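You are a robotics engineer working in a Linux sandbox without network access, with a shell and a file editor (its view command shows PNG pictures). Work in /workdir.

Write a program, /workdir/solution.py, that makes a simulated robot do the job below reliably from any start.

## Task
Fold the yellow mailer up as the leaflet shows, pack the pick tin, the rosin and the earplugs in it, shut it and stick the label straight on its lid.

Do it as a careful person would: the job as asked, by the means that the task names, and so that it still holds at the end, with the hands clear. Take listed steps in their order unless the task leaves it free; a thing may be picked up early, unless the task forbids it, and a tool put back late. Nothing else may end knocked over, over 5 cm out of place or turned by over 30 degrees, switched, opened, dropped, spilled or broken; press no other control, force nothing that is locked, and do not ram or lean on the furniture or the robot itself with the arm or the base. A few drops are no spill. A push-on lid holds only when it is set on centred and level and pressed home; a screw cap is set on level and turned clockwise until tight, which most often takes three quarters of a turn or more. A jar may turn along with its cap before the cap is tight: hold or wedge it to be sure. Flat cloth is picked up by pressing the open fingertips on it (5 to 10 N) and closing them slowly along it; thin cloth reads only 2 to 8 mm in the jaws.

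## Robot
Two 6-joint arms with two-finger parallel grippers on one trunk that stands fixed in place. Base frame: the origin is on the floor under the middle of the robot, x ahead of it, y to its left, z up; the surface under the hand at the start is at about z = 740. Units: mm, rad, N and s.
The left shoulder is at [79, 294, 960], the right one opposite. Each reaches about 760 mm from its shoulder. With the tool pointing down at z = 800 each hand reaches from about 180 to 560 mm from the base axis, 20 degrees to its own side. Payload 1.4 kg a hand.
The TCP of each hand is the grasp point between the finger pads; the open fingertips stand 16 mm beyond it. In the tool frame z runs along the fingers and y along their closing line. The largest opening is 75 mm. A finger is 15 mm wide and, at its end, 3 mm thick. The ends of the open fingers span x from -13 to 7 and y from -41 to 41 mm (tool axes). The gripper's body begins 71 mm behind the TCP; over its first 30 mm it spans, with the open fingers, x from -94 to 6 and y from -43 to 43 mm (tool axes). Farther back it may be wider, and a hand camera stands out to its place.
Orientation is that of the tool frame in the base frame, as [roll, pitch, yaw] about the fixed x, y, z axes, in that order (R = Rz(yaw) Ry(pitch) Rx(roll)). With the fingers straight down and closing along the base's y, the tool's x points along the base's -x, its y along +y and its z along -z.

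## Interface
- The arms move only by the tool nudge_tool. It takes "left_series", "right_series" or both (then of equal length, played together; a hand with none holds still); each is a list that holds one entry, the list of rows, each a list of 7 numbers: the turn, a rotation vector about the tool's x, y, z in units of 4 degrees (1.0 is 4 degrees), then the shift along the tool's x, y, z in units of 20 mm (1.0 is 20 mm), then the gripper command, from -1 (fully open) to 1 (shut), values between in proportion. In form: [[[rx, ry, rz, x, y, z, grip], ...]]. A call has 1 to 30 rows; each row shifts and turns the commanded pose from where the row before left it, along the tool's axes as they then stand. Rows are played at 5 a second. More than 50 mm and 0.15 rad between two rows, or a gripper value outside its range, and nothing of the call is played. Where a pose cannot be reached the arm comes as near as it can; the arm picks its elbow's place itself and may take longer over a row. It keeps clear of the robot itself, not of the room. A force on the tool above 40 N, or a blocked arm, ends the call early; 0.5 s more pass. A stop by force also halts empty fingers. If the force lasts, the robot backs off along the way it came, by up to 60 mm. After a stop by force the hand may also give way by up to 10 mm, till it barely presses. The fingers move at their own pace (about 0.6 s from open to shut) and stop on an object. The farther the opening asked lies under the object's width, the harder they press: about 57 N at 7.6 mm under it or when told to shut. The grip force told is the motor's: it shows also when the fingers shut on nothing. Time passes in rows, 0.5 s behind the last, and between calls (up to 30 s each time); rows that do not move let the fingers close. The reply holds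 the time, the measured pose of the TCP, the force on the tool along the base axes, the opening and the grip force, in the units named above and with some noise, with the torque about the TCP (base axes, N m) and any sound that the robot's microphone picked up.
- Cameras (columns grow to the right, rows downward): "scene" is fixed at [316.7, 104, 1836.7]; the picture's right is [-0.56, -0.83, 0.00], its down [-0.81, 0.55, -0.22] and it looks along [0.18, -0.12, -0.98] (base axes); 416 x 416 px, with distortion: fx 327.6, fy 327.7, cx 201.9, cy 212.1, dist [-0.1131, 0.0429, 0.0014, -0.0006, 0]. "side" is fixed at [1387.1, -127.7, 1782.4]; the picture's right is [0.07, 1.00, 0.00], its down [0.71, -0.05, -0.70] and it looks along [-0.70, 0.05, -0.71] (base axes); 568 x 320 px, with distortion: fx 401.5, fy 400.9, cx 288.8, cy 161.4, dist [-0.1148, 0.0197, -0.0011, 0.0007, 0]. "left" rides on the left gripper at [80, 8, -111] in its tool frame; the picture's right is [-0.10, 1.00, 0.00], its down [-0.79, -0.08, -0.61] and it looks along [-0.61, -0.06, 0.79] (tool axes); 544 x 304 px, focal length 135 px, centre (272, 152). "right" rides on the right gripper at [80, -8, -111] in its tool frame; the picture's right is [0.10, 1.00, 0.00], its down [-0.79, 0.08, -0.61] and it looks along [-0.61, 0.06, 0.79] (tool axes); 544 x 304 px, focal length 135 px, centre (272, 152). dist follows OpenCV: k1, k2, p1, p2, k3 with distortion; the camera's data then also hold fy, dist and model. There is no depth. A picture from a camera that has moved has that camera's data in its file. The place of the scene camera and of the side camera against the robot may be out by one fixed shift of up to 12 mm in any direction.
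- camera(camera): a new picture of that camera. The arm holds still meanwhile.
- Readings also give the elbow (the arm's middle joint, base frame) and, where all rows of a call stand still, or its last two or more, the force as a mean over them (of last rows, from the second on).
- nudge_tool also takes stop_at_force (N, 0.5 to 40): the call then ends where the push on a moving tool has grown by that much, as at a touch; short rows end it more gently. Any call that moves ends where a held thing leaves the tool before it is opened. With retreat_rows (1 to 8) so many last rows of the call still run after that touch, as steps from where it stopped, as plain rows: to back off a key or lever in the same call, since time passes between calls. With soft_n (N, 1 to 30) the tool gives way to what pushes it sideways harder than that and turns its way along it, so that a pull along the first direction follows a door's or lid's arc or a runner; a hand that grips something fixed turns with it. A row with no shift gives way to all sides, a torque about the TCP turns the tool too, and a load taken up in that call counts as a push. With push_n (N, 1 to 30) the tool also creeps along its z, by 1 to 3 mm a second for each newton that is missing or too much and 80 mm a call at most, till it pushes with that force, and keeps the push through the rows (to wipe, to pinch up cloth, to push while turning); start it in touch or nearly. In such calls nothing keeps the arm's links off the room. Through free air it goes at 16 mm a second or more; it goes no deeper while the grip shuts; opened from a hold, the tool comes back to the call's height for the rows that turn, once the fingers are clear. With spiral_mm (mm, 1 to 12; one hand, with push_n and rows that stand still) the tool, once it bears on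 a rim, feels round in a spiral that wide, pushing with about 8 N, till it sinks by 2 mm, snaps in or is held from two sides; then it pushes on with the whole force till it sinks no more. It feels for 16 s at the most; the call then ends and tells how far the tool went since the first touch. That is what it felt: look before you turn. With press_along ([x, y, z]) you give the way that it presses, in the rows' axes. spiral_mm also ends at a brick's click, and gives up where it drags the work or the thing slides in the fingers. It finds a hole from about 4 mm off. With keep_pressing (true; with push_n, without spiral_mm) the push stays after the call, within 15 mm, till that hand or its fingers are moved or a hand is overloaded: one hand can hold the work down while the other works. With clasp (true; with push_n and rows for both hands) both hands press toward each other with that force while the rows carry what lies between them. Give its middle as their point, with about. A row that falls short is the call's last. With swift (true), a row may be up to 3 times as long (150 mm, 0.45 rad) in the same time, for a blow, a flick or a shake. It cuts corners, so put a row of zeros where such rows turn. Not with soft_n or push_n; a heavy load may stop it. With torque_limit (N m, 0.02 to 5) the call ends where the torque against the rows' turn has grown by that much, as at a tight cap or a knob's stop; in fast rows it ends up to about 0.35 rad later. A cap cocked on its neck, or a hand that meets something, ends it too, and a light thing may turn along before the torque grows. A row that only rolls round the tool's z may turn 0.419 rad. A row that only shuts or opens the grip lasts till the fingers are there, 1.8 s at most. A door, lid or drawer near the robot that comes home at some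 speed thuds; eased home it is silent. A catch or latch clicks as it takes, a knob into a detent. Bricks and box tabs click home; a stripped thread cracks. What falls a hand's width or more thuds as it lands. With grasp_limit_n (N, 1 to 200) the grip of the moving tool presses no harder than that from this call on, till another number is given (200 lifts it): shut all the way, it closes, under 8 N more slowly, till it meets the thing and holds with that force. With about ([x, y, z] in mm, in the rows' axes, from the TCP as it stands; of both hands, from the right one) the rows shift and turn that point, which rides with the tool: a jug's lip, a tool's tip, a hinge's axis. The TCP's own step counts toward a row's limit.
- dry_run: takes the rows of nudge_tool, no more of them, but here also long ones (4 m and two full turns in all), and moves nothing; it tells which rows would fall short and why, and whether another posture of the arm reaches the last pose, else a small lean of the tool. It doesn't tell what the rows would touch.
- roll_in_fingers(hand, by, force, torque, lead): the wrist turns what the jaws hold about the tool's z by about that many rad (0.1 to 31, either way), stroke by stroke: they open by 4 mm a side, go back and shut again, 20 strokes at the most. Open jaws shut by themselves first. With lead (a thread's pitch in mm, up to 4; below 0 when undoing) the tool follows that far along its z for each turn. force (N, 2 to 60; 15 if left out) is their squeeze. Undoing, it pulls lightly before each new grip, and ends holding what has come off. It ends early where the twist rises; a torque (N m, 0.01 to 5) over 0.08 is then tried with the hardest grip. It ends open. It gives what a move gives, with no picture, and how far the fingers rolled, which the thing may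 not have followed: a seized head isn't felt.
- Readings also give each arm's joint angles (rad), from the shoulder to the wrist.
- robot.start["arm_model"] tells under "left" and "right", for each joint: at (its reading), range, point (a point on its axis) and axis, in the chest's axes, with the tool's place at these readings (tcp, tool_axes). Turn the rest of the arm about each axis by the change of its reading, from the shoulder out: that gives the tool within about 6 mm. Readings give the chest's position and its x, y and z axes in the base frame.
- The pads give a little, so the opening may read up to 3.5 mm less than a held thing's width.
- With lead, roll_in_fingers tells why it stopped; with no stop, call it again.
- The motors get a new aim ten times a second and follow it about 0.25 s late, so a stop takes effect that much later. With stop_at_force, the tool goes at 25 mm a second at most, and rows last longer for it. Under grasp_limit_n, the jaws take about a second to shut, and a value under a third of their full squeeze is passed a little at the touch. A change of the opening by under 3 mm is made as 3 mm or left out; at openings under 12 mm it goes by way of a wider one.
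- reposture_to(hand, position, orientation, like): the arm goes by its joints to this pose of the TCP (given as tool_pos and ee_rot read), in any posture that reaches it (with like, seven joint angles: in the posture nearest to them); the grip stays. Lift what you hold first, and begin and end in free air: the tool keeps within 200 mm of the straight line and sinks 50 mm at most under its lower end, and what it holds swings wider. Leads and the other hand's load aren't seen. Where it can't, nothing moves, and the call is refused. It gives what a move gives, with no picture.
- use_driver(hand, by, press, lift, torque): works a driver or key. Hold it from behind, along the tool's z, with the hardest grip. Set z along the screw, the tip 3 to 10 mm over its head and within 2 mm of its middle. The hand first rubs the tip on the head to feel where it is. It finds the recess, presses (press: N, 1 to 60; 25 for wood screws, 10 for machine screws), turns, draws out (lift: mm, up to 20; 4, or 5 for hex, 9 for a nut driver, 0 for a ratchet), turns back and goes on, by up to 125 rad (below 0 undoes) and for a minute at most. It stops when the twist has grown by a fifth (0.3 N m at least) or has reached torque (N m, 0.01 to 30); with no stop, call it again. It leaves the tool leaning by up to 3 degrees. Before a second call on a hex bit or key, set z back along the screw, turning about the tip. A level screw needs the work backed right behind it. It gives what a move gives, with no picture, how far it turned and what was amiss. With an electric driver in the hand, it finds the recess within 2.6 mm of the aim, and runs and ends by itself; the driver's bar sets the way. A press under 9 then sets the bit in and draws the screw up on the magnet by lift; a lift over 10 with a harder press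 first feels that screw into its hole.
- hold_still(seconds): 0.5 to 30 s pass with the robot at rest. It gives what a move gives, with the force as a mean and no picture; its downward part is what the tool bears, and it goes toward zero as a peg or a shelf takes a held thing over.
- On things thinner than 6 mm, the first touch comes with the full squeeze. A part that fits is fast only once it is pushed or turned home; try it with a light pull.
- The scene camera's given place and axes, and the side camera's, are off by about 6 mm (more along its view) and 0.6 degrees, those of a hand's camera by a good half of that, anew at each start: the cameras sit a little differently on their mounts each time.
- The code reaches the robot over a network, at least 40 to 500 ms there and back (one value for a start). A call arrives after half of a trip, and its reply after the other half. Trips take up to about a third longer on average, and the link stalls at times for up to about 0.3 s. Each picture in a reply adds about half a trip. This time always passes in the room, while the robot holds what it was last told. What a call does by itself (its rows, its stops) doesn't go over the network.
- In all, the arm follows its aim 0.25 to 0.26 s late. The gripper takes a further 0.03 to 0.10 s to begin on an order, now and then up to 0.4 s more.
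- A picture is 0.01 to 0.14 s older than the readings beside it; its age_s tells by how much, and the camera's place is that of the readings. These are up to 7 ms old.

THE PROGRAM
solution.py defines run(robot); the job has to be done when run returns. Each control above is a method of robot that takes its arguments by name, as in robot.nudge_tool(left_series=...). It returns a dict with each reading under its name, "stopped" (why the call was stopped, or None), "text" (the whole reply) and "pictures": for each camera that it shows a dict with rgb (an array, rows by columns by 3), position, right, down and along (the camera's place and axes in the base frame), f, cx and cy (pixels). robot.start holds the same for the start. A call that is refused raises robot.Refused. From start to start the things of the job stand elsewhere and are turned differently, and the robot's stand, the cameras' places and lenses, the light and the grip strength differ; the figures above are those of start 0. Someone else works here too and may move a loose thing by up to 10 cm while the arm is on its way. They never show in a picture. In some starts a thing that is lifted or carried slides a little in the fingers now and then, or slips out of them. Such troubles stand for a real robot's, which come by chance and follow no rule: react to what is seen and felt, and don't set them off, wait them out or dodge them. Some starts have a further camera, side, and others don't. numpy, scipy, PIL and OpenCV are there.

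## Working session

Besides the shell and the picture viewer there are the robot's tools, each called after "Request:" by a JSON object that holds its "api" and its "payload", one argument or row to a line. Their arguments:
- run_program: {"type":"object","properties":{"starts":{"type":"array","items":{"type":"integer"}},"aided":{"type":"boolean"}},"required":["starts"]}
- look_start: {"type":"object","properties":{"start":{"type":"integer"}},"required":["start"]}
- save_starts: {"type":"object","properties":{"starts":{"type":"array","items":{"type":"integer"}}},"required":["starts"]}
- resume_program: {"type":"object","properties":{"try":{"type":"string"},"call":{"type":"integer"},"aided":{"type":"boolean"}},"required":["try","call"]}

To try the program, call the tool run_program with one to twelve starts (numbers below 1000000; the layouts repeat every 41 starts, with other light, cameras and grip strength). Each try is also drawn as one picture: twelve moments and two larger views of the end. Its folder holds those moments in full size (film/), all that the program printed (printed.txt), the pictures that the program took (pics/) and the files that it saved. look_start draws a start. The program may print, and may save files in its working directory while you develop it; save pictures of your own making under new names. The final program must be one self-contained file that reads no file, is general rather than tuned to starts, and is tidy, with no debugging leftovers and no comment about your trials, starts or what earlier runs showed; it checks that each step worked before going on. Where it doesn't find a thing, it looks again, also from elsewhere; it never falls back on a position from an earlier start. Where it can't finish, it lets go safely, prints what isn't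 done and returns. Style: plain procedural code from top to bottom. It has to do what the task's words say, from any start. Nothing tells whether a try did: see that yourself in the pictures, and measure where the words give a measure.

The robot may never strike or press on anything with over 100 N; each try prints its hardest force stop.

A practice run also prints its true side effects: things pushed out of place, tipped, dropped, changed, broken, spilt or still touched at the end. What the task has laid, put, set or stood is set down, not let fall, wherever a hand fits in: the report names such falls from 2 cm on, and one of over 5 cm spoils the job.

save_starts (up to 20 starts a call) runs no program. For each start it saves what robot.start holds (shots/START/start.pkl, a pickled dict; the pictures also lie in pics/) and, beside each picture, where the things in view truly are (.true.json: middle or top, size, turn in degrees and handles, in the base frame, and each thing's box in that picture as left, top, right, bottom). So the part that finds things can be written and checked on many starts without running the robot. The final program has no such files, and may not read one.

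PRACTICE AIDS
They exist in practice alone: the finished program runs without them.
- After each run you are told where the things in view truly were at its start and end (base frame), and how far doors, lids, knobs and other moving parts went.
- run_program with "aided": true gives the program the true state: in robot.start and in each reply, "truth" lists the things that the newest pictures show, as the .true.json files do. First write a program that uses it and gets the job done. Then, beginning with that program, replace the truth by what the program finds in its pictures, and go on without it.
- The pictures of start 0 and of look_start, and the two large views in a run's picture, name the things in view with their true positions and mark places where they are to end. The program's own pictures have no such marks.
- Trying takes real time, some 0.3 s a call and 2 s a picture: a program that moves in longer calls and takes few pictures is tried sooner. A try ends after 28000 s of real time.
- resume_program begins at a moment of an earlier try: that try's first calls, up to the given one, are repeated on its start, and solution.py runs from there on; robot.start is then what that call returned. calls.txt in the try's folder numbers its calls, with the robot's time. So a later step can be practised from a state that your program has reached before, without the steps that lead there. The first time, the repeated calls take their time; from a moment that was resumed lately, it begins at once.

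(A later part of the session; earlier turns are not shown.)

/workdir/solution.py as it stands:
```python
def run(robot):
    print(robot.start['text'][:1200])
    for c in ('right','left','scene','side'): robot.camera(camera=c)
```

```bash
cd /workdir; cat fk.sh; cat build.py; wc -l src/*.py; grep -n "def raise_wall" -A90 src/*.py | head -160
```

```text
#!/bin/bash
# fk.sh "2 3" "8 9": offline job on two cores
(LIM=${LIM:--3} python fake2.py $1 > a.txt 2>&1 &  LIM=${LIM:--3} python fake2.py $2 > b.txt 2>&1; wait); cat a.txt b.txt | tr -d '\000' | grep -av "^ *$" | sed "s/attempt>//g; s/'[lr] raise_wall>pry[a-z>]* arm': -9,\? \?//g; s/'l [a-z_>]* forearm-card': -[0-9]*,\? \?//g; s/'//g; s/real [0-9]* cpu [0-9]*//" | cut -c1-330 | uniq
import glob
s=''.join(open(f).read() for f in sorted(glob.glob('/workdir/src/*.py')))
s=''.join(l for l in s.splitlines(True) if not l.strip().startswith("snap('"))
open('/workdir/final.py','w').write(s); print(s.count('\n'),'lines; longest',max(map(len,s.split('\n'))))
  353 src/10_motion.py
  414 src/20_vision.py
  132 src/25_paths.py
   67 src/30_survey.py
  113 src/35_things.py
   81 src/38_observe.py
  445 src/40_fold.py
  176 src/50_pack.py
  136 src/60_lid.py
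   79 src/70_label.py
   85 src/90_run.py
 2081 total
src/40_fold.py:270:def raise_wall(wall):
src/40_fold.py-271-    """Pry up an ear of the wall, pinch it and bend the wall far over by it, so that it stays upright."""
src/40_fold.py-272-    hand, point, _, _ = RAISING[wall]
src/40_fold.py-273-    ear, other = f'{hand} {wall} ear', OTHER[hand]
src/40_fold.py-274-    if wall == 'back':
src/40_fold.py-275-        put_at(S.work[0], S.work[1], 12 + 0.1 * (S.work[0] - 345) + 0.07 * S.work[1])
src/40_fold.py-276-    else:
src/40_fold.py-277-        put_at(400 - 0.22 * S.work[1], S.work[1], 17 + 0.1 * S.work[1])
src/40_fold.py-278-    if S.mailer[wall] < 20 and S.mailer[ear] < 28:
src/40_fold.py-279-        hold(other, spot(15 * np.sign(point[0]), SIDE[other] * 5, CARD), facing(other, -70, 35), 18, OPEN)
src/40_fold.py-280-        pry(hand, ear, 95 * np.sign(point[0]), SIDE[hand] * 155, 88)
src/40_fold.py-281-        let_go(other)
src/40_fold.py-282-        observe(ear)
src/40_fold.py-283-        if S.mailer[ear] < 28:
src/40_fold.py-284-            raise Mishap('the ear stayed flat')
src/40_fold.py-285-    start = max(S.mailer[wall], 0)
src/40_fold.py-286-    pinch(hand, ear_grip(wall, start, bend=S.mailer[ear]), 26)
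src/40_fold.py-287-    move(hand, *[ear_grip(wall, angle, 3) for angle in np.linspace(start, STROKE[-1], 38)], step=10, rest=1)
src/40_fold.py-288-    if opening(hand) < 1.2:
src/40_fold.py-289-        raise Mishap('the ear slipped out')
src/40_fold.py-290-    wait(12)
src/40_fold.py-291-    move(hand, *[ear_grip(wall, angle, 3) for angle in range(STROKE[-1], 89, -4)], step=10, rest=1)
src/40_fold.py-292-    set_jaws(hand, 20)
src/40_fold.py-293-    S.mailer.update({wall: 84, ear: 5})
src/40_fold.py-294-    move(hand, backed_off(ear_grip(wall, 90), 45), step=15)
src/40_fold.py-295-
src/40_fold.py-296-
src/40_fold.py-297-# ---------------------------------------------------------------- ears
src/40_fold.py-298-
src/40_fold.py-299-# For the ears of each wall: where the fingertips push, and the hand's angles at 0 and at 145 degrees.
src/40_fold.py-300-TUCKING = {'back': (82, (-9, 8, -60), (15, 20, -60)), 'front': (-72, (-80, 45, 30), (-84, 50, 0))}
src/40_fold.py-301-
src/40_fold.py-302-
src/40_fold.py-303-def bend_over(hand, name, behind, top, run_up=22):
src/40_fold.py-304-    """Push a flap far over with the shut fingers and keep it there until its crease has given."""
src/40_fold.py-305-    start = S.mailer[name]
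src/40_fold.py-306-    travel(hand, backed_off(behind(start - run_up), 45), SHUT)
src/40_fold.py-307-    move(hand, backed_off(behind(start - run_up), 33), step=6, rest=1)
src/40_fold.py-308-    settle(hand, 4)
src/40_fold.py-309-    move(hand, behind(start - run_up), step=12, rest=1)
src/40_fold.py-310-    move(hand, *[behind(angle, 1.5) for angle in np.linspace(start, top, int((top - start) / 8) + 2)], step=10, rest=2)
src/40_fold.py-311-    wait(10)
src/40_fold.py-312-    move(hand, *map(behind, range(top - 10, 64, -12)), backed_off(behind(66), 50), step=15)
src/40_fold.py-313-    S.mailer[name] = 88
src/40_fold.py-314-
src/40_fold.py-315-
src/40_fold.py-316-def hold_bottom(hand, force=18):
src/40_fold.py-317-    x, roll = (14, 12) if hand == 'left' else (-5, 0)
src/40_fold.py-318-    hold(hand, spot(x, SIDE[hand] * (22 if S.latched else 38), CARD), facing(hand, -90, 30, roll), force)
src/40_fold.py-319-
src/40_fold.py-320-
src/40_fold.py-321-def fold_ear(hand, wall):
src/40_fold.py-322-    def behind(angle, force=0):
src/40_fold.py-323-        x, first, last = TUCKING[wall]
src/40_fold.py-324-        point, _, normal = on_arc(ear, x, SIDE[hand] * 143, angle)
src/40_fold.py-325-        rot = facing(hand, *(vec(*first) + (vec(*last) - first) * np.clip(angle / 145, 0, 1)))
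src/40_fold.py-326-        return Way(point - 6 * normal, rot, force * normal)
src/40_fold.py-327-
src/40_fold.py-328-    ear = f'{hand} {wall} ear'
src/40_fold.py-329-    put_at(388 - 0.2 * S.work[1] if wall == 'back' else 400 + 0.12 * S.work[1], S.work[1], -1, within=(18, 4))
src/40_fold.py-330-    hold_bottom(OTHER[hand])
src/40_fold.py-331-    bend_over(hand, ear, behind, 148)
src/40_fold.py-332-    let_go(OTHER[hand])
src/40_fold.py-333-
src/40_fold.py-334-
src/40_fold.py-335-def straighten(wall):
src/40_fold.py-336-    """Push a leaning wall upright again."""
src/40_fold.py-337-    def behind(angle, force=0):
src/40_fold.py-338-        x, y, angles = {'back': (95, 88, (-6, 4, -64)), 'front': (-117, 70, (-80, 35, 32))}[wall]
src/40_fold.py-339-        point, _, normal = on_arc(wall, x, y, angle)
src/40_fold.py-340-        return Way(point - 6 * normal, facing('left', *angles), force * normal)
src/40_fold.py-341-
src/40_fold.py-342-    if wall == 'front':
src/40_fold.py-343-        put_at(408, S.work[1], 0, within=(12, 5))
src/40_fold.py-344-    start = S.mailer[wall]
src/40_fold.py-345-    hold_bottom('right')
src/40_fold.py-346-    travel('left', backed_off(behind(start - 18), 35), SHUT)
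src/40_fold.py-347-    move('left', behind(start - 18), *[behind(angle, 1.3) for angle in np.linspace(start, 93, 5)], step=10, rest=2)
src/40_fold.py-348-    move('left', behind(66), backed_off(behind(66), 80), step=12)
src/40_fold.py-349-    S.mailer[wall] = 84
src/40_fold.py-350-    let_go('right')
src/40_fold.py-351-
src/40_fold.py-352-
src/40_fold.py-353-# ---------------------------------------------------------------- side walls
src/40_fold.py-354-
src/40_fold.py-355-def inner_grip(hand, outer, inner, force=0):
src/40_fold.py-356-    """The grip on an inner wall when it and the outer wall stand at these angles."""
src/40_fold.py-357-    rot, shift = unfold({**S.mailer, hand + ' outer': outer, hand + ' rim': 0, hand + ' inner': inner})[hand + ' inner']
src/40_fold.py-358-    return Way(shift + rot @ (-30, SIDE[hand] * 230, 0), rot @ hand_tool(hand, 0, 15, -90),
src/40_fold.py-359-               force * on_arc(hand + ' outer', 0, 0, outer)[2])
src/40_fold.py-360-
--
src/90_run.py:15:def raise_walls():
src/90_run.py-16-    for wall in ('back', 'front'):
src/90_run.py-17-        achieve(f'raising the {wall} wall', lambda: S.mailer[wall] > 70, lambda: raise_wall(wall),
src/90_run.py-18-                wall, f'{RAISING[wall][0]} {wall} ear', 'left wing', tries=5)
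src/90_run.py-19-
src/90_run.py-20-
src/90_run.py-21-def fold_ears():
src/90_run.py-22-    for wall, hand in itertools.product(('back', 'front'), HANDS):
src/90_run.py-23-        ear = f'{hand} {wall} ear'
src/90_run.py-24-        achieve(f'folding in the {ear}', lambda: S.mailer[ear] > 72, lambda: fold_ear(hand, wall), ear, wall)
src/90_run.py-25-    for wall in ('back', 'front'):
src/90_run.py-26-        achieve(f'straightening the {wall} wall', lambda: S.mailer[wall] > 79, lambda: straighten(wall), wall,
src/90_run.py-27-                tries=2, needed=False)
src/90_run.py-28-
src/90_run.py-29-
src/90_run.py-30-def fold_sides():
src/90_run.py-31-    for hand in HANDS:
src/90_run.py-32-        clicks = S.clicks
src/90_run.py-33-        achieve(f'folding the {hand} side', lambda: S.clicks > clicks and S.mailer[hand + ' outer'] > 72,
src/90_run.py-34-                lambda: fold_side(hand), hand + ' outer', hand + ' inner', tries=8)
src/90_run.py-35-        S.latched.append(hand)
src/90_run.py-36-        S.mailer.update({f'{hand} {name}': 90 for name in ('outer', 'rim', 'inner')})
src/90_run.py-37-
src/90_run.py-38-
src/90_run.py-39-def pack_items():
src/90_run.py-40-    put_at(385, 10, 0, within=(25, 6))
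src/90_run.py-41-    for name in PACKED:
src/90_run.py-42-        achieve(f'packing the {name}', lambda: lies_in_box(name), lambda: pack(name))
src/90_run.py-43-        achieve(f'putting the {name} right', lambda: name not in S.fallen, lambda: put_right(name),
src/90_run.py-44-                tries=2, needed=False)
src/90_run.py-45-
src/90_run.py-46-
src/90_run.py-47-def shut_box():
src/90_run.py-48-    put_at(388, 10, 2, within=(25, 7))
src/90_run.py-49-    for hand in HANDS:
src/90_run.py-50-        wing = hand + ' wing'
src/90_run.py-51-        achieve(f'folding the {wing}', lambda: S.mailer[wing] > 82, lambda: fold_wing(hand), wing)
src/90_run.py-52-    achieve('shutting the lid', lambda: S.mailer['lid'] > 81, shut_lid, 'lid')
src/90_run.py-53-
src/90_run.py-54-
src/90_run.py-55-def label_box():
src/90_run.py-56-    achieve('sticking the label on', label_on_lid, stick_label, 'lid', tries=3)
src/90_run.py-57-    achieve('rubbing the label down', lambda: S.rubbed and label_on_lid(), rub_label, 'lid', tries=2)
src/90_run.py-58-    achieve('pressing the lid home', lambda: S.mailer['lid'] > 85, press_lid, 'lid', tries=3)
src/90_run.py-59-
src/90_run.py-60-
src/90_run.py-61-def put_back():
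src/90_run.py-62-    """Lay whatever is in the hands down where it was taken from, and draw back."""
src/90_run.py-63-    for hand, arm in S.arm.items():
src/90_run.py-64-        with contextlib.suppress(Mishap):
src/90_run.py-65-            if arm.load:
src/90_run.py-66-                take_over(hand)
src/90_run.py-67-                travel(hand, raised(arm.source, 50))
src/90_run.py-68-                move(hand, arm.source, step=6, rest=1)
src/90_run.py-69-                arm.load = []
src/90_run.py-70-    withdraw()
src/90_run.py-71-
src/90_run.py-72-
src/90_run.py-73-STEPS = prepare, raise_walls, fold_ears, fold_sides, pack_items, shut_box, label_box
src/90_run.py-74-
src/90_run.py-75-
src/90_run.py-76-def run(robot):
src/90_run.py-77-    begin(robot)
src/90_run.py-78-    for number, step in enumerate(STEPS):
src/90_run.py-79-        try:
src/90_run.py-80-            step()
src/90_run.py-81-        except (GiveUp, Mishap, robot.Refused) as trouble:
src/90_run.py-82-            undone = ', '.join(later.__name__.replace('_', ' ') for later in STEPS[number:])
```

```bash
cd /workdir; python build.py; cp final.py solution.py; python -c "import ast;ast.parse(open('solution.py').read())"; time ./fk.sh "18" "10"
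```

```text
2076 lines; longest 120
18 [385.   0.] end call 461 t 1128  
     {pushes: 1, raise_wall>put_at SLACK: 5, raise_wall>pinch SLACK: 5, fold_ear>bend_over SLACK: 5}
10 [345.  10.] end call 502 t 1208  
     {pushes: 3, make_room>push_item>hold SLACK: 15, make_room>push_item SLACK: 15, raise_wall>put_at SLACK: 5, fold_ear>bend_over SLACK: 5}
real	0m33.172s
user	1m1.954s
sys	0m0.620s
```

Request:
{"api": "run_program", "payload": {
  "starts": [142,143,144,145,146,147,148,149,150,152,153,155],
  "aided": false
}}

```text
start 142: the program ran to its end; ended at 1670 s after 880 calls; force stops 0; side effects: none; picture: runs/100_start142/film.png
truly, at the start (base frame, mm): yellow mailer middle [372.0, 39.0, 741.0], turned -117.0 degrees; pick tin middle [282.0, 346.0, 748.0], turned -72.0 degrees; yellow mailer inside top [376.0, 37.0, 743.0], turned -117.0 degrees; rosin middle [502.0, 444.0, 748.0], turned 179.0 degrees; earplugs middle [382.0, 408.0, 748.0], turned -92.0 degrees; label middle [358.0, -331.0, 815.0], turned -78.0 degrees; yellow mailer right front ear middle [231.0, -32.0, 741.0], turned to -0.0 degrees (shut 90.0, open 0.0); yellow mailer right outer wall middle [309.0, -87.0, 741.0], turned to -0.0 degrees (shut 90.0, open 0.0); yellow mailer right wall top middle [291.0, -123.0, 741.0], turned to 0.0 degrees (shut 90.0, open 0.0); yellow mailer right inner wall middle [273.0, -158.0, 741.0], turned to 0.0 degrees (shut 90.0, open 0.0); yellow mailer front wall middle [287.0, 82.0, 741.0], turned to 0.0 degrees (shut 90.0, open 0.0); yellow mailer left front ear middle [345.0, 194.0, 741.0], turned to -0.0 degrees (shut 90.0, open 0.0); yellow mailer right back ear middle [400.0, -117.0, 741.0], turned to 0.0 degrees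 (shut 90.0, open 0.0); yellow mailer left inner wall middle [472.0, 236.0, 741.0], turned to 0.0 degrees (shut 90.0, open 0.0); yellow mailer left wall top middle [454.0, 200.0, 741.0], turned to 0.0 degrees (shut 90.0, open 0.0); yellow mailer back wall middle [458.0, -5.0, 741.0], turned to -0.0 degrees (shut 90.0, open 0.0)
truly, at the end (base frame, mm): yellow mailer middle [387.0, -13.0, 741.0], turned -69.0 degrees; pick tin middle [405.0, -38.0, 751.0], turned 20.0 degrees; yellow mailer inside top [390.0, -11.0, 743.0], turned -69.0 degrees; rosin middle [379.0, 21.0, 751.0], turned -159.0 degrees; label middle [390.0, -35.0, 815.0], turned -69.0 degrees; yellow mailer right wall top middle [423.0, -106.0, 816.0], turned to 82.0 degrees (shut 90.0, open 0.0); yellow mailer left wall top middle [350.0, 81.0, 816.0], turned to 87.0 degrees (shut 90.0, open 0.0); label feeder middle [395.0, -323.0, 777.0], turned -78.0 degrees; yellow mailer right front ear middle [392.0, -118.0, 777.0], turned to 89.5 degrees (shut 90.0, open 0.0); yellow mailer right outer wall middle [424.0, -109.0, 779.0], turned to 89.7 degrees (shut 90.0, open 0.0); yellow mailer left back ear middle [380.0, 92.0, 777.0], turned to 89.5 degrees (shut 90.0, open 0.0); yellow mailer right inner wall middle [421.0, -103.0, 780.0], turned to 97.3 degrees (shut 90.0, open 0.0); yellow mailer right lid wing middle [421.0, -97.0, 786.0], turned to 92.5 degrees (shut 90.0, open 0.0); yellow mailer left outer wall middle [349.0, 84.0, 779.0], turned to 89.6 degrees (shut 90.0, open 0.0); yellow mailer left lid wing middle [355.0, 74.0, 786.0], turned to 89.2 degrees (shut 90.0, open 0.0); yellow mailer left inner wall middle [352.0, 77.0, 779.0], turned to 92.5 degrees (shut 90.0, open 0.0)
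truly, parts that move: yellow mailer right front ear turns from 90 (shut) to 0 (open) degrees: -0 at the start, -23.7 to 143.2 on the way, 89.5 at the end; yellow mailer right outer wall turns from 90 (shut) to 0 (open) degrees: -0 at the start, -0 to 90.4 on the way, 89.7 at the end; yellow mailer right wall top turns from 90 (shut) to 0 (open) degrees: 0 at the start, -0.8 to 82.2 on the way, 82 at the end; yellow mailer right inner wall turns from 90 (shut) to 0 (open) degrees: 0 at the start, 0 to 136.1 on the way, 97.3 at the end; yellow mailer front wall turns from 90 (shut) to 0 (open) degrees: 0 at the start, -0.2 to 142.7 on the way, 89.4 at the end; yellow mailer left front ear turns from 90 (shut) to 0 (open) degrees: -0 at the start, -1.2 to 145.7 on the way, 89.5 at the end; yellow mailer right back ear turns from 90 (shut) to 0 (open) degrees: 0 at the start, -1.1 to 146.4 on the way, 89.5 at the end; yellow mailer left inner wall turns from 90 (shut) to 0 (open) degrees: 0 at the start, 0 to 133.9 on the way, 92.5 at the end
packing the rosin: the fingers do not hold the rosin
packing the rosin: the fingers do not hold the rosin

start 143: the program ran to its end; ended at 1585 s after 814 calls; force stops 0; side effects: none; picture: runs/100_start143/film.png
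truly, at the start (base frame, mm): yellow mailer middle [363.0, 9.0, 741.0], turned -124.0 degrees; pick tin middle [259.0, 351.0, 748.0], turned -101.0 degrees; yellow mailer inside top [367.0, 7.0, 743.0], turned -124.0 degrees; rosin middle [498.0, 370.0, 748.0], turned -112.0 degrees; earplugs middle [363.0, 283.0, 748.0], turned -104.0 degrees; label middle [341.0, -376.0, 815.0], turned -74.0 degrees; yellow mailer right front ear middle [214.0, -43.0, 741.0], turned to -0.0 degrees (shut 90.0, open 0.0); yellow mailer front wall middle [284.0, 63.0, 741.0], turned to 0.0 degrees (shut 90.0, open 0.0); yellow mailer right outer wall middle [285.0, -107.0, 741.0], turned to -0.0 degrees (shut 90.0, open 0.0); yellow mailer right wall top middle [262.0, -141.0, 741.0], turned to 0.0 degrees (shut 90.0, open 0.0); yellow mailer right inner wall middle [240.0, -174.0, 741.0], turned to 0.0 degrees (shut 90.0, open 0.0); yellow mailer left front ear middle [356.0, 167.0, 741.0], turned to -0.0 degrees (shut 90.0, open 0.0); yellow mailer right back ear middle [371.0, -149.0, 741.0], turned to 0.0 degrees (shut 90.0, open 0.0); yellow mailer back wall middle [443.0, -45.0, 741.0], turned to -0.0 degrees (shut 90.0, open 0.0); yellow mailer left outer wall middle [442.0, 126.0, 741.0], turned to -0.0 degrees (shut 90.0, open 0.0); yellow mailer left wall top middle [465.0, 159.0, 741.0], turned to 0.0 degrees (shut 90.0, open 0.0)
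truly, at the end (base frame, mm): yellow mailer middle [378.0, -25.0, 741.0], turned -71.0 degrees; pick tin middle [389.0, -51.0, 751.0], turned -162.0 degrees; yellow mailer inside top [382.0, -24.0, 743.0], turned -71.0 degrees; rosin middle [374.0, 11.0, 751.0], turned -162.0 degrees; earplugs middle [397.0, -39.0, 768.0], turned -161.0 degrees; label middle [386.0, -49.0, 815.0], turned -71.0 degrees; yellow mailer left wall top middle [346.0, 70.0, 816.0], turned to 81.1 degrees (shut 90.0, open 0.0); yellow mailer right wall top middle [411.0, -120.0, 816.0], turned to 83.6 degrees (shut 90.0, open 0.0); yellow mailer right front ear middle [380.0, -130.0, 777.0], turned to 89.5 degrees (shut 90.0, open 0.0); yellow mailer left back ear middle [376.0, 80.0, 777.0], turned to 89.5 degrees (shut 90.0, open 0.0); yellow mailer right outer wall middle [412.0, -123.0, 779.0], turned to 89.7 degrees (shut 90.0, open 0.0); yellow mailer left outer wall middle [345.0, 73.0, 779.0], turned to 89.7 degrees (shut 90.0, open 0.0); label feeder middle [377.0, -366.0, 777.0], turned -74.0 degrees; yellow mailer left lid wing middle [350.0, 63.0, 786.0], turned to 89.2 degrees (shut 90.0, open 0.0); yellow mailer right lid wing middle [410.0, -111.0, 786.0], turned to 90.8 degrees (shut 90.0, open 0.0); yellow mailer left inner wall middle [347.0, 66.0, 780.0], turned to 98.3 degrees (shut 90.0, open 0.0)
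truly, parts that move: yellow mailer right front ear turns from 90 (shut) to 0 (open) degrees: -0 at the start, -21.3 to 147.1 on the way, 89.5 at the end; yellow mailer front wall turns from 90 (shut) to 0 (open) degrees: 0 at the start, 0 to 141.4 on the way, 89.4 at the end; yellow mailer right outer wall turns from 90 (shut) to 0 (open) degrees: -0 at the start, -0 to 90.4 on the way, 89.7 at the end; yellow mailer right wall top turns from 90 (shut) to 0 (open) degrees: 0 at the start, -2.8 to 83.8 on the way, 83.6 at the end; yellow mailer right inner wall turns from 90 (shut) to 0 (open) degrees: 0 at the start, 0 to 139 on the way, 95.8 at the end; yellow mailer left front ear turns from 90 (shut) to 0 (open) degrees: -0 at the start, -1.2 to 148.2 on the way, 89.5 at the end; yellow mailer right back ear turns from 90 (shut) to 0 (open) degrees: 0 at the start, -1.1 to 147.5 on the way, 89.5 at the end; yellow mailer back wall turns from 90 (shut) to 0 (open) degrees: -0 at the start, -0.1 to 141.7 on the way, 90.9 at the end

start 144: the program ran to its end; ended at 1487 s after 724 calls; force stops 0; side effects: none; picture: runs/100_start144/film.png
truly, at the start (base frame, mm): yellow mailer middle [444.0, -87.0, 741.0], turned -115.0 degrees; pick tin middle [351.0, 246.0, 748.0], turned -75.0 degrees; yellow mailer inside top [447.0, -89.0, 743.0], turned -115.0 degrees; rosin middle [576.0, 243.0, 748.0], turned -173.0 degrees; earplugs middle [465.0, 221.0, 748.0], turned -82.0 degrees; label middle [427.0, -486.0, 815.0], turned -101.0 degrees; yellow mailer right outer wall middle [385.0, -214.0, 741.0], turned to -0.0 degrees (shut 90.0, open 0.0); yellow mailer right wall top middle [368.0, -251.0, 741.0], turned to 0.0 degrees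 (shut 90.0, open 0.0); yellow mailer right inner wall middle [351.0, -287.0, 741.0], turned to 0.0 degrees (shut 90.0, open 0.0); yellow mailer right front ear middle [305.0, -162.0, 741.0], turned to -0.0 degrees (shut 90.0, open 0.0); yellow mailer right back ear middle [476.0, -242.0, 741.0], turned to 0.0 degrees (shut 90.0, open 0.0); yellow mailer front wall middle [357.0, -47.0, 741.0], turned to 0.0 degrees (shut 90.0, open 0.0); yellow mailer back wall middle [531.0, -127.0, 741.0], turned to -0.0 degrees (shut 90.0, open 0.0); yellow mailer right lid wing middle [566.0, -276.0, 741.0], turned to 0.0 degrees (shut 90.0, open 0.0); yellow mailer lid middle [617.0, -167.0, 741.0], turned to -0.0 degrees (shut 90.0, open 0.0); label feeder middle [464.0, -494.0, 777.0], turned -101.0 degrees
truly, at the end (base frame, mm): yellow mailer middle [394.0, 8.0, 741.0], turned -92.0 degrees; pick tin middle [403.0, -16.0, 751.0], turned -2.0 degrees; yellow mailer inside top [398.0, 8.0, 743.0], turned -92.0 degrees; rosin middle [405.0, 47.0, 751.0], turned 178.0 degrees; earplugs middle [408.0, -9.0, 768.0], turned -3.0 degrees; label middle [427.0, -486.0, 815.0], turned -101.0 degrees; yellow mailer right lid wing middle [452.0, -113.0, 873.0], turned to 0.1 degrees (shut 90.0, open 0.0); yellow mailer left lid wing middle [430.0, 98.0, 874.0], turned to 92.1 degrees (shut 90.0, open 0.0); yellow mailer right wall top middle [391.0, -92.0, 816.0], turned to 89.9 degrees (shut 90.0, open 0.0); yellow mailer left wall top middle [397.0, 108.0, 816.0], turned to 79.1 degrees (shut 90.0, open 0.0); yellow mailer right outer wall middle [391.0, -95.0, 779.0], turned to 89.6 degrees (shut 90.0, open 0.0); yellow mailer right inner wall middle [391.0, -88.0, 779.0], turned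 to 89.6 degrees (shut 90.0, open 0.0); yellow mailer right back ear middle [424.0, -93.0, 777.0], turned to 89.5 degrees (shut 90.0, open 0.0); yellow mailer right front ear middle [358.0, -91.0, 777.0], turned to 89.5 degrees (shut 90.0, open 0.0); yellow mailer left outer wall middle [397.0, 112.0, 779.0], turned to 89.7 degrees (shut 90.0, open 0.0); yellow mailer left inner wall middle [397.0, 105.0, 780.0], turned to 100.2 degrees (shut 90.0, open 0.0)
truly, parts that move: yellow mailer right outer wall turns from 90 (shut) to 0 (open) degrees: -0 at the start, -0 to 90.4 on the way, 89.6 at the end; yellow mailer right wall top turns from 90 (shut) to 0 (open) degrees: 0 at the start, -2.7 to 90.6 on the way, 89.9 at the end; yellow mailer right inner wall turns from 90 (shut) to 0 (open) degrees: 0 at the start, -0.1 to 140.1 on the way, 89.6 at the end; yellow mailer right front ear turns from 90 (shut) to 0 (open) degrees: -0 at the start, -22.8 to 144.5 on the way, 89.5 at the end; yellow mailer right back ear turns from 90 (shut) to 0 (open) degrees: 0 at the start, -12.5 to 150.2 on the way, 89.5 at the end; yellow mailer front wall turns from 90 (shut) to 0 (open) degrees: 0 at the start, 0 to 142.2 on the way, 89.4 at the end; yellow mailer back wall turns from 90 (shut) to 0 (open) degrees: -0 at the start, -0.4 to 142 on the way, 89.5 at the end; yellow mailer right lid wing turns from 90 (shut) to 0 (open) degrees: 0 at the start, 0 to 0.1 on the way, 0.1 at the end
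Stopped: folding the left wing. Not done: shut box, label box.

start 145: the program ran to its end; ended at 1792 s after 722 calls; force stops 2, the hardest at 40 N; side effects: none; picture: runs/100_start145/film.png
truly, at the start (base frame, mm): yellow mailer middle [402.0, -88.0, 741.0], turned -89.0 degrees; pick tin middle [314.0, 307.0, 748.0], turned -103.0 degrees; yellow mailer inside top [406.0, -88.0, 743.0], turned -89.0 degrees; rosin middle [522.0, 300.0, 748.0], turned 20.0 degrees; earplugs middle [409.0, 286.0, 748.0], turned -73.0 degrees; label middle [388.0, -455.0, 815.0], turned -80.0 degrees; yellow mailer front wall middle [306.0, -90.0, 741.0], turned to 0.0 degrees (shut 90.0, open 0.0); yellow mailer right front ear middle [310.0, -216.0, 741.0], turned to -0.0 degrees (shut 90.0, open 0.0); yellow mailer left inner wall middle [398.0, 133.0, 741.0], turned to 0.0 degrees (shut 90.0, open 0.0); yellow mailer right outer wall middle [405.0, -228.0, 741.0], turned to -0.0 degrees (shut 90.0, open 0.0); yellow mailer left wall top middle [399.0, 93.0, 741.0], turned to 0.0 degrees (shut 90.0, open 0.0); yellow mailer right wall top middle [406.0, -269.0, 741.0], turned to 0.0 degrees (shut 90.0, open 0.0); yellow mailer left front ear middle [305.0, 37.0, 741.0], turned to -0.0 degrees (shut 90.0, open 0.0); yellow mailer left outer wall middle [400.0, 53.0, 741.0], turned to -0.0 degrees (shut 90.0, open 0.0); yellow mailer back wall middle [498.0, -86.0, 741.0], turned to -0.0 degrees (shut 90.0, open 0.0); yellow mailer right inner wall middle [406.0, -308.0, 741.0], turned to 0.0 degrees (shut 90.0, open 0.0)
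truly, at the end (base frame, mm): yellow mailer middle [379.0, -31.0, 741.0], turned -68.0 degrees; yellow mailer inside top [383.0, -29.0, 743.0], turned -68.0 degrees; rosin middle [377.0, 7.0, 751.0], turned 22.0 degrees; earplugs middle [404.0, -42.0, 768.0], turned 21.0 degrees; label middle [386.0, -51.0, 815.0], turned -68.0 degrees; yellow mailer right wall top middle [417.0, -124.0, 816.0], turned to 88.5 degrees (shut 90.0, open 0.0); yellow mailer left wall top middle [341.0, 62.0, 816.0], turned to 86.5 degrees (shut 90.0, open 0.0); yellow mailer right front ear middle [386.0, -136.0, 777.0], turned to 89.5 degrees (shut 90.0, open 0.0); yellow mailer left back ear middle [371.0, 74.0, 777.0], turned to 89.5 degrees (shut 90.0, open 0.0); yellow mailer right outer wall middle [418.0, -127.0, 779.0], turned to 89.6 degrees (shut 90.0, open 0.0); yellow mailer left outer wall middle [340.0, 65.0, 779.0], turned to 89.6 degrees (shut 90.0, open 0.0); yellow mailer right lid wing middle [415.0, -115.0, 786.0], turned to 91.2 degrees (shut 90.0, open 0.0); yellow mailer left lid wing middle [346.0, 55.0, 786.0], turned to 91.0 degrees (shut 90.0, open 0.0); yellow mailer right inner wall middle [415.0, -120.0, 779.0], turned to 90.9 degrees (shut 90.0, open 0.0); yellow mailer left inner wall middle [343.0, 58.0, 779.0], turned to 93.0 degrees (shut 90.0, open 0.0); yellow mailer right back ear middle [446.0, -112.0, 777.0], turned to 89.5 degrees (shut 90.0, open 0.0)
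truly, parts that move: yellow mailer front wall turns from 90 (shut) to 0 (open) degrees: 0 at the start, 0 to 142.2 on the way, 89.4 at the end; yellow mailer right front ear turns from 90 (shut) to 0 (open) degrees: -0 at the start, -24.5 to 147.6 on the way, 89.5 at the end; yellow mailer left inner wall turns from 90 (shut) to 0 (open) degrees: 0 at the start, 0 to 133 on the way, 93 at the end; yellow mailer right outer wall turns from 90 (shut) to 0 (open) degrees: -0 at the start, -0.2 to 90.4 on the way, 89.6 at the end; yellow mailer left wall top turns from 90 (shut) to 0 (open) degrees: 0 at the start, -2.7 to 88.9 on the way, 86.5 at the end; yellow mailer right wall top turns from 90 (shut) to 0 (open) degrees: 0 at the start, -2.8 to 89.6 on the way, 88.5 at the end; yellow mailer left front ear turns from 90 (shut) to 0 (open) degrees: -0 at the start, -1.2 to 144.4 on the way, 89.5 at the end; yellow mailer left outer wall turns from 90 (shut) to 0 (open) degrees: -0 at the start, -0 to 91.2 on the way, 89.6 at the end

start 146: the program ran to its end; ended at 1391 s after 682 calls; force stops 0; side effects: none; picture: runs/100_start146/film.png
truly, at the start (base frame, mm): yellow mailer middle [445.0, -24.0, 741.0], turned -86.0 degrees; pick tin middle [335.0, 290.0, 748.0], turned -108.0 degrees; yellow mailer inside top [449.0, -24.0, 743.0], turned -86.0 degrees; rosin middle [523.0, 324.0, 748.0], turned -167.0 degrees; earplugs middle [422.0, 288.0, 748.0], turned -84.0 degrees; label middle [390.0, -451.0, 815.0], turned -91.0 degrees; yellow mailer front wall middle [350.0, -31.0, 741.0], turned to 0.0 degrees (shut 90.0, open 0.0); yellow mailer right front ear middle [360.0, -157.0, 741.0], turned to -0.0 degrees (shut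 90.0, open 0.0); yellow mailer left inner wall middle [429.0, 196.0, 741.0], turned to 0.0 degrees (shut 90.0, open 0.0); yellow mailer left wall top middle [432.0, 156.0, 741.0], turned to 0.0 degrees (shut 90.0, open 0.0); yellow mailer left front ear middle [342.0, 95.0, 741.0], turned to -0.0 degrees (shut 90.0, open 0.0); yellow mailer left outer wall middle [435.0, 116.0, 741.0], turned to -0.0 degrees (shut 90.0, open 0.0); yellow mailer right outer wall middle [456.0, -164.0, 741.0], turned to -0.0 degrees (shut 90.0, open 0.0); yellow mailer right wall top middle [458.0, -204.0, 741.0], turned to 0.0 degrees (shut 90.0, open 0.0); yellow mailer right inner wall middle [461.0, -244.0, 741.0], turned to 0.0 degrees (shut 90.0, open 0.0); yellow mailer left back ear middle [531.0, 109.0, 741.0], turned to 0.0 degrees (shut 90.0, open 0.0)
truly, at the end (base frame, mm): yellow mailer middle [376.0, -29.0, 741.0], turned -71.0 degrees; pick tin middle [384.0, -57.0, 751.0], turned -163.0 degrees; yellow mailer inside top [380.0, -28.0, 743.0], turned -71.0 degrees; rosin middle [372.0, 4.0, 751.0], turned -163.0 degrees; earplugs middle [395.0, -44.0, 768.0], turned 17.0 degrees; label middle [382.0, -50.0, 815.0], turned -72.0 degrees; yellow mailer left wall top middle [343.0, 66.0, 816.0], turned to 87.6 degrees (shut 90.0, open 0.0); yellow mailer right wall top middle [408.0, -124.0, 816.0], turned to 86.8 degrees (shut 90.0, open 0.0); yellow mailer left back ear middle [374.0, 76.0, 777.0], turned to 89.5 degrees (shut 90.0, open 0.0); yellow mailer left outer wall middle [342.0, 69.0, 779.0], turned to 89.6 degrees (shut 90.0, open 0.0); yellow mailer left lid wing middle [348.0, 59.0, 786.0], turned to 89.2 degrees (shut 90.0, open 0.0); yellow mailer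 left inner wall middle [345.0, 62.0, 779.0], turned to 91.8 degrees (shut 90.0, open 0.0); yellow mailer right outer wall middle [409.0, -127.0, 779.0], turned to 89.6 degrees (shut 90.0, open 0.0); yellow mailer right lid wing middle [407.0, -115.0, 786.0], turned to 90.7 degrees (shut 90.0, open 0.0); yellow mailer right inner wall middle [407.0, -120.0, 779.0], turned to 92.6 degrees (shut 90.0, open 0.0); yellow mailer left front ear middle [312.0, 55.0, 777.0], turned to 89.5 degrees (shut 90.0, open 0.0)
truly, parts that move: yellow mailer front wall turns from 90 (shut) to 0 (open) degrees: 0 at the start, 0 to 142.6 on the way, 89.4 at the end; yellow mailer right front ear turns from 90 (shut) to 0 (open) degrees: -0 at the start, -22.9 to 150.2 on the way, 89.5 at the end; yellow mailer left inner wall turns from 90 (shut) to 0 (open) degrees: 0 at the start, 0 to 132.2 on the way, 91.8 at the end; yellow mailer left wall top turns from 90 (shut) to 0 (open) degrees: 0 at the start, -2.6 to 88.8 on the way, 87.6 at the end; yellow mailer left front ear turns from 90 (shut) to 0 (open) degrees: -0 at the start, -1.2 to 147.1 on the way, 89.5 at the end; yellow mailer left outer wall turns from 90 (shut) to 0 (open) degrees: -0 at the start, -0 to 90.5 on the way, 89.6 at the end; yellow mailer right outer wall turns from 90 (shut) to 0 (open) degrees: -0 at the start, -0 to 90.4 on the way, 89.6 at the end; yellow mailer right wall top turns from 90 (shut) to 0 (open) degrees: 0 at the start, -2.7 to 87.7 on the way, 86.8 at the end

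start 147: the program ran to its end; ended at 1979 s after 858 calls; force stops 0; side effects: none; picture: runs/100_start147/film.png
truly, at the start (base frame, mm): yellow mailer middle [339.0, 45.0, 741.0], turned -113.0 degrees; pick tin middle [237.0, 294.0, 748.0], turned -113.0 degrees; yellow mailer inside top [343.0, 43.0, 743.0], turned -113.0 degrees; rosin middle [444.0, 402.0, 748.0], turned 95.0 degrees; earplugs middle [330.0, 354.0, 748.0], turned -91.0 degrees; label middle [315.0, -372.0, 815.0], turned -68.0 degrees; yellow mailer right outer wall middle [285.0, -85.0, 741.0], turned to -0.0 degrees (shut 90.0, open 0.0); yellow mailer right front ear middle [203.0, -35.0, 741.0], turned to -0.0 degrees (shut 90.0, open 0.0); yellow mailer right wall top middle [269.0, -122.0, 741.0], turned to 0.0 degrees (shut 90.0, open 0.0); yellow mailer front wall middle [251.0, 82.0, 741.0], turned to 0.0 degrees (shut 90.0, open 0.0); yellow mailer right inner wall middle [254.0, -158.0, 741.0], turned to 0.0 degrees (shut 90.0, open 0.0); yellow mailer right back ear middle [378.0, -108.0, 741.0], turned to 0.0 degrees (shut 90.0, open 0.0); yellow mailer back wall middle [428.0, 8.0, 741.0], turned to -0.0 degrees (shut 90.0, open 0.0); yellow mailer left front ear middle [301.0, 198.0, 741.0], turned to -0.0 degrees (shut 90.0, open 0.0); yellow mailer left wall top middle [409.0, 212.0, 741.0], turned to 0.0 degrees (shut 90.0, open 0.0); yellow mailer left inner wall middle [425.0, 248.0, 741.0], turned to 0.0 degrees (shut 90.0, open 0.0)
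truly, at the end (base frame, mm): yellow mailer middle [387.0, -36.0, 741.0], turned -73.0 degrees; pick tin middle [398.0, -64.0, 751.0], turned -164.0 degrees; yellow mailer inside top [391.0, -35.0, 743.0], turned -73.0 degrees; rosin middle [389.0, -1.0, 751.0], turned 17.0 degrees; earplugs middle [399.0, -55.0, 768.0], turned -164.0 degrees; label middle [396.0, -63.0, 815.0], turned -74.0 degrees; yellow mailer left wall top middle [359.0, 60.0, 816.0], turned to 77.2 degrees (shut 90.0, open 0.0); yellow mailer right wall top middle [416.0, -132.0, 815.0], turned to 93.4 degrees (shut 90.0, open 0.0); label feeder middle [350.0, -357.0, 777.0], turned -68.0 degrees; yellow mailer left back ear middle [389.0, 69.0, 777.0], turned to 89.6 degrees (shut 90.0, open 0.0); yellow mailer left outer wall middle [358.0, 63.0, 779.0], turned to 89.8 degrees (shut 90.0, open 0.0); yellow mailer right outer wall middle [417.0, -136.0, 779.0], turned to 89.6 degrees (shut 90.0, open 0.0); yellow mailer left lid wing middle [363.0, 50.0, 786.0], turned to 94.4 degrees (shut 90.0, open 0.0); yellow mailer left inner wall middle [360.0, 56.0, 781.0], turned to 102.1 degrees (shut 90.0, open 0.0); yellow mailer right lid wing middle [415.0, -123.0, 786.0], turned to 91.5 degrees (shut 90.0, open 0.0); yellow mailer right inner wall middle [415.0, -129.0, 779.0], turned to 86.1 degrees (shut 90.0, open 0.0)
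truly, parts that move: yellow mailer right outer wall turns from 90 (shut) to 0 (open) degrees: -0 at the start, -0 to 90.4 on the way, 89.6 at the end; yellow mailer right front ear turns from 90 (shut) to 0 (open) degrees: -0 at the start, -23.1 to 143.3 on the way, 89.5 at the end; yellow mailer right wall top turns from 90 (shut) to 0 (open) degrees: 0 at the start, -2.8 to 94.1 on the way, 93.4 at the end; yellow mailer front wall turns from 90 (shut) to 0 (open) degrees: 0 at the start, 0 to 142.8 on the way, 89.4 at the end; yellow mailer right inner wall turns from 90 (shut) to 0 (open) degrees: 0 at the start, 0 to 139.9 on the way, 86.1 at the end; yellow mailer right back ear turns from 90 (shut) to 0 (open) degrees: 0 at the start, -9.1 to 146.1 on the way, 89.5 at the end; yellow mailer back wall turns from 90 (shut) to 0 (open) degrees: -0 at the start, -0.9 to 140.5 on the way, 90.9 at the end; yellow mailer left front ear turns from 90 (shut) to 0 (open) degrees: -0 at the start, -1.2 to 144.9 on the way, 89.5 at the end

start 148: the program ran to its end; ended at 1634 s after 829 calls; force stops 1, the hardest at 40 N; side effects: none; picture: runs/100_start148/film.png
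truly, at the start (base frame, mm): yellow mailer middle [334.0, 12.0, 741.0], turned -72.0 degrees; pick tin middle [254.0, 331.0, 748.0], turned -79.0 degrees; yellow mailer inside top [337.0, 14.0, 743.0], turned -72.0 degrees; rosin middle [505.0, 393.0, 748.0], turned 156.0 degrees; earplugs middle [370.0, 334.0, 748.0], turned -104.0 degrees; label middle [342.0, -406.0, 815.0], turned -87.0 degrees; yellow mailer front wall middle [243.0, -18.0, 741.0], turned to 0.0 degrees (shut 90.0, open 0.0); yellow mailer right front ear middle [284.0, -138.0, 741.0], turned to -0.0 degrees (shut 90.0, open 0.0); yellow mailer right outer wall middle [378.0, -121.0, 741.0], turned to -0.0 degrees (shut 90.0, open 0.0); yellow mailer right wall top middle [391.0, -159.0, 741.0], turned to 0.0 degrees (shut 90.0, open 0.0); yellow mailer left front ear middle [204.0, 102.0, 741.0], turned to -0.0 degrees (shut 90.0, open 0.0); yellow mailer back wall middle [425.0, 43.0, 741.0], turned to -0.0 degrees (shut 90.0, open 0.0); yellow mailer right back ear middle [463.0, -78.0, 741.0], turned to 0.0 degrees (shut 90.0, open 0.0); yellow mailer left inner wall middle [264.0, 222.0, 741.0], turned to 0.0 degrees (shut 90.0, open 0.0); yellow mailer left outer wall middle [289.0, 146.0, 741.0], turned to -0.0 degrees (shut 90.0, open 0.0); yellow mailer right inner wall middle [403.0, -197.0, 741.0], turned to 0.0 degrees (shut 90.0, open 0.0)
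truly, at the end (base frame, mm): yellow mailer middle [388.0, -20.0, 741.0], turned -64.0 degrees; pick tin middle [402.0, -54.0, 751.0], turned 25.0 degrees; yellow mailer inside top [392.0, -18.0, 743.0], turned -64.0 degrees; rosin middle [370.0, 11.0, 751.0], turned -155.0 degrees; earplugs middle [400.0, -48.0, 768.0], turned -153.0 degrees; label middle [407.0, -44.0, 815.0], turned -64.0 degrees; yellow mailer right wall top middle [433.0, -110.0, 816.0], turned to 89.1 degrees (shut 90.0, open 0.0); yellow mailer left wall top middle [344.0, 70.0, 816.0], turned to 77.2 degrees (shut 90.0, open 0.0); yellow mailer right front ear middle [403.0, -124.0, 777.0], turned to 89.5 degrees (shut 90.0, open 0.0); yellow mailer left back ear middle [372.0, 84.0, 777.0], turned to 89.6 degrees (shut 90.0, open 0.0); yellow mailer right outer wall middle [434.0, -113.0, 779.0], turned to 89.6 degrees (shut 90.0, open 0.0); yellow mailer right lid wing middle [430.0, -101.0, 786.0], turned to 91.8 degrees (shut 90.0, open 0.0); yellow mailer right inner wall middle [431.0, -106.0, 779.0], turned to 90.3 degrees (shut 90.0, open 0.0); yellow mailer left lid wing middle [349.0, 63.0, 786.0], turned to 89.6 degrees (shut 90.0, open 0.0); yellow mailer left outer wall middle [342.0, 73.0, 779.0], turned to 89.8 degrees (shut 90.0, open 0.0); yellow mailer left inner wall middle [345.0, 66.0, 781.0], turned to 102.1 degrees (shut 90.0, open 0.0)
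truly, parts that move: yellow mailer front wall turns from 90 (shut) to 0 (open) degrees: 0 at the start, 0 to 139.9 on the way, 89.4 at the end; yellow mailer right front ear turns from 90 (shut) to 0 (open) degrees: -0 at the start, -23.6 to 141.2 on the way, 89.5 at the end; yellow mailer right outer wall turns from 90 (shut) to 0 (open) degrees: -0 at the start, -0.3 to 90.4 on the way, 89.6 at the end; yellow mailer right wall top turns from 90 (shut) to 0 (open) degrees: 0 at the start, -2.6 to 89.9 on the way, 89.1 at the end; yellow mailer left front ear turns from 90 (shut) to 0 (open) degrees: -0 at the start, -1.2 to 142.9 on the way, 89.5 at the end; yellow mailer back wall turns from 90 (shut) to 0 (open) degrees: -0 at the start, -0.1 to 142.6 on the way, 91 at the end; yellow mailer right back ear turns from 90 (shut) to 0 (open) degrees: 0 at the start, -1.1 to 157 on the way, 89.5 at the end; yellow mailer left inner wall turns from 90 (shut) to 0 (open) degrees: 0 at the start, 0 to 129.8 on the way, 102.1 at the end
shutting the lid: the lid does not go down
shutting the lid: the tuck flap has slipped

start 149: the program ran to its end; ended at 1737 s after 843 calls; force stops 0; side effects: none; picture: runs/100_start149/film.png
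truly, at the start (base frame, mm): yellow mailer middle [444.0, -20.0, 742.0], turned -123.0 degrees; pick tin middle [369.0, 296.0, 748.0], turned -77.0 degrees; yellow mailer inside top [448.0, -22.0, 743.0], turned -123.0 degrees; rosin middle [569.0, 385.0, 748.0], turned 156.0 degrees; earplugs middle [475.0, 286.0, 748.0], turned -92.0 degrees; label middle [461.0, -295.0, 815.0], turned -118.0 degrees; yellow mailer right front ear middle [296.0, -75.0, 742.0], turned to -0.0 degrees (shut 90.0, open 0.0); yellow mailer right outer wall middle [368.0, -138.0, 742.0], turned to 0.0 degrees (shut 90.0, open 0.0); yellow mailer right wall top middle [346.0, -172.0, 742.0], turned to -0.0 degrees (shut 90.0, open 0.0); yellow mailer right inner wall middle [325.0, -206.0, 742.0], turned to -0.0 degrees (shut 90.0, open 0.0); yellow mailer left front ear middle [434.0, 137.0, 742.0], turned to -0.0 degrees (shut 90.0, open 0.0); yellow mailer right back ear middle [455.0, -178.0, 742.0], turned to -0.0 degrees (shut 90.0, open 0.0); yellow mailer front wall middle [364.0, 32.0, 742.0], turned to -0.0 degrees (shut 90.0, open 0.0); yellow mailer back wall middle [525.0, -72.0, 742.0], turned to -0.0 degrees (shut 90.0, open 0.0); yellow mailer left outer wall middle [521.0, 98.0, 742.0], turned to -0.0 degrees (shut 90.0, open 0.0); yellow mailer left wall top middle [543.0, 132.0, 742.0], turned to 0.0 degrees (shut 90.0, open 0.0)
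truly, at the end (base frame, mm): yellow mailer middle [394.0, -16.0, 741.0], turned -69.0 degrees; pick tin middle [412.0, -38.0, 751.0], turned 20.0 degrees; yellow mailer inside top [398.0, -15.0, 743.0], turned -69.0 degrees; rosin middle [390.0, 22.0, 751.0], turned -160.0 degrees; earplugs middle [406.0, -32.0, 768.0], turned -161.0 degrees; label middle [396.0, -36.0, 815.0], turned -68.0 degrees; yellow mailer left wall top middle [358.0, 77.0, 816.0], turned to 77.2 degrees (shut 90.0, open 0.0); yellow mailer right wall top middle [430.0, -110.0, 816.0], turned to 84.3 degrees (shut 90.0, open 0.0); yellow mailer left back ear middle [388.0, 88.0, 777.0], turned to 89.6 degrees (shut 90.0, open 0.0); yellow mailer right front ear middle [399.0, -122.0, 777.0], turned to 89.5 degrees (shut 90.0, open 0.0); yellow mailer left outer wall middle [357.0, 80.0, 779.0], turned to 89.8 degrees (shut 90.0, open 0.0); yellow mailer left lid wing middle [363.0, 70.0, 786.0], turned to 90.8 degrees (shut 90.0, open 0.0); yellow mailer right outer wall middle [431.0, -113.0, 779.0], turned to 89.7 degrees (shut 90.0, open 0.0); yellow mailer left inner wall middle [359.0, 73.0, 781.0], turned to 102.1 degrees (shut 90.0, open 0.0); yellow mailer right lid wing middle [428.0, -102.0, 786.0], turned to 90.0 degrees (shut 90.0, open 0.0); yellow mailer right inner wall middle [428.0, -106.0, 780.0], turned to 95.2 degrees (shut 90.0, open 0.0)
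truly, parts that move: yellow mailer right front ear turns from 90 (shut) to 0 (open) degrees: -0 at the start, -22.4 to 144.4 on the way, 89.5 at the end; yellow mailer right outer wall turns from 90 (shut) to 0 (open) degrees: 0 at the start, -0.8 to 90.4 on the way, 89.7 at the end; yellow mailer right wall top turns from 90 (shut) to 0 (open) degrees: -0 at the start, -2.7 to 85.3 on the way, 84.3 at the end; yellow mailer right inner wall turns from 90 (shut) to 0 (open) degrees: -0 at the start, -0 to 138.2 on the way, 95.2 at the end; yellow mailer left front ear turns from 90 (shut) to 0 (open) degrees: -0 at the start, -1.2 to 145.2 on the way, 89.5 at the end; yellow mailer right back ear turns from 90 (shut) to 0 (open) degrees: -0 at the start, -1.1 to 151.1 on the way, 89.5 at the end; yellow mailer front wall turns from 90 (shut) to 0 (open) degrees: -0 at the start, -0.3 to 140.6 on the way, 89.3 at the end; yellow mailer back wall turns from 90 (shut) to 0 (open) degrees: -0 at the start, -0 to 141.5 on the way, 91 at the end

start 150: the program ran to its end; ended at 1790 s after 872 calls; force stops 0; side effects: none; picture: runs/100_start150/film.png
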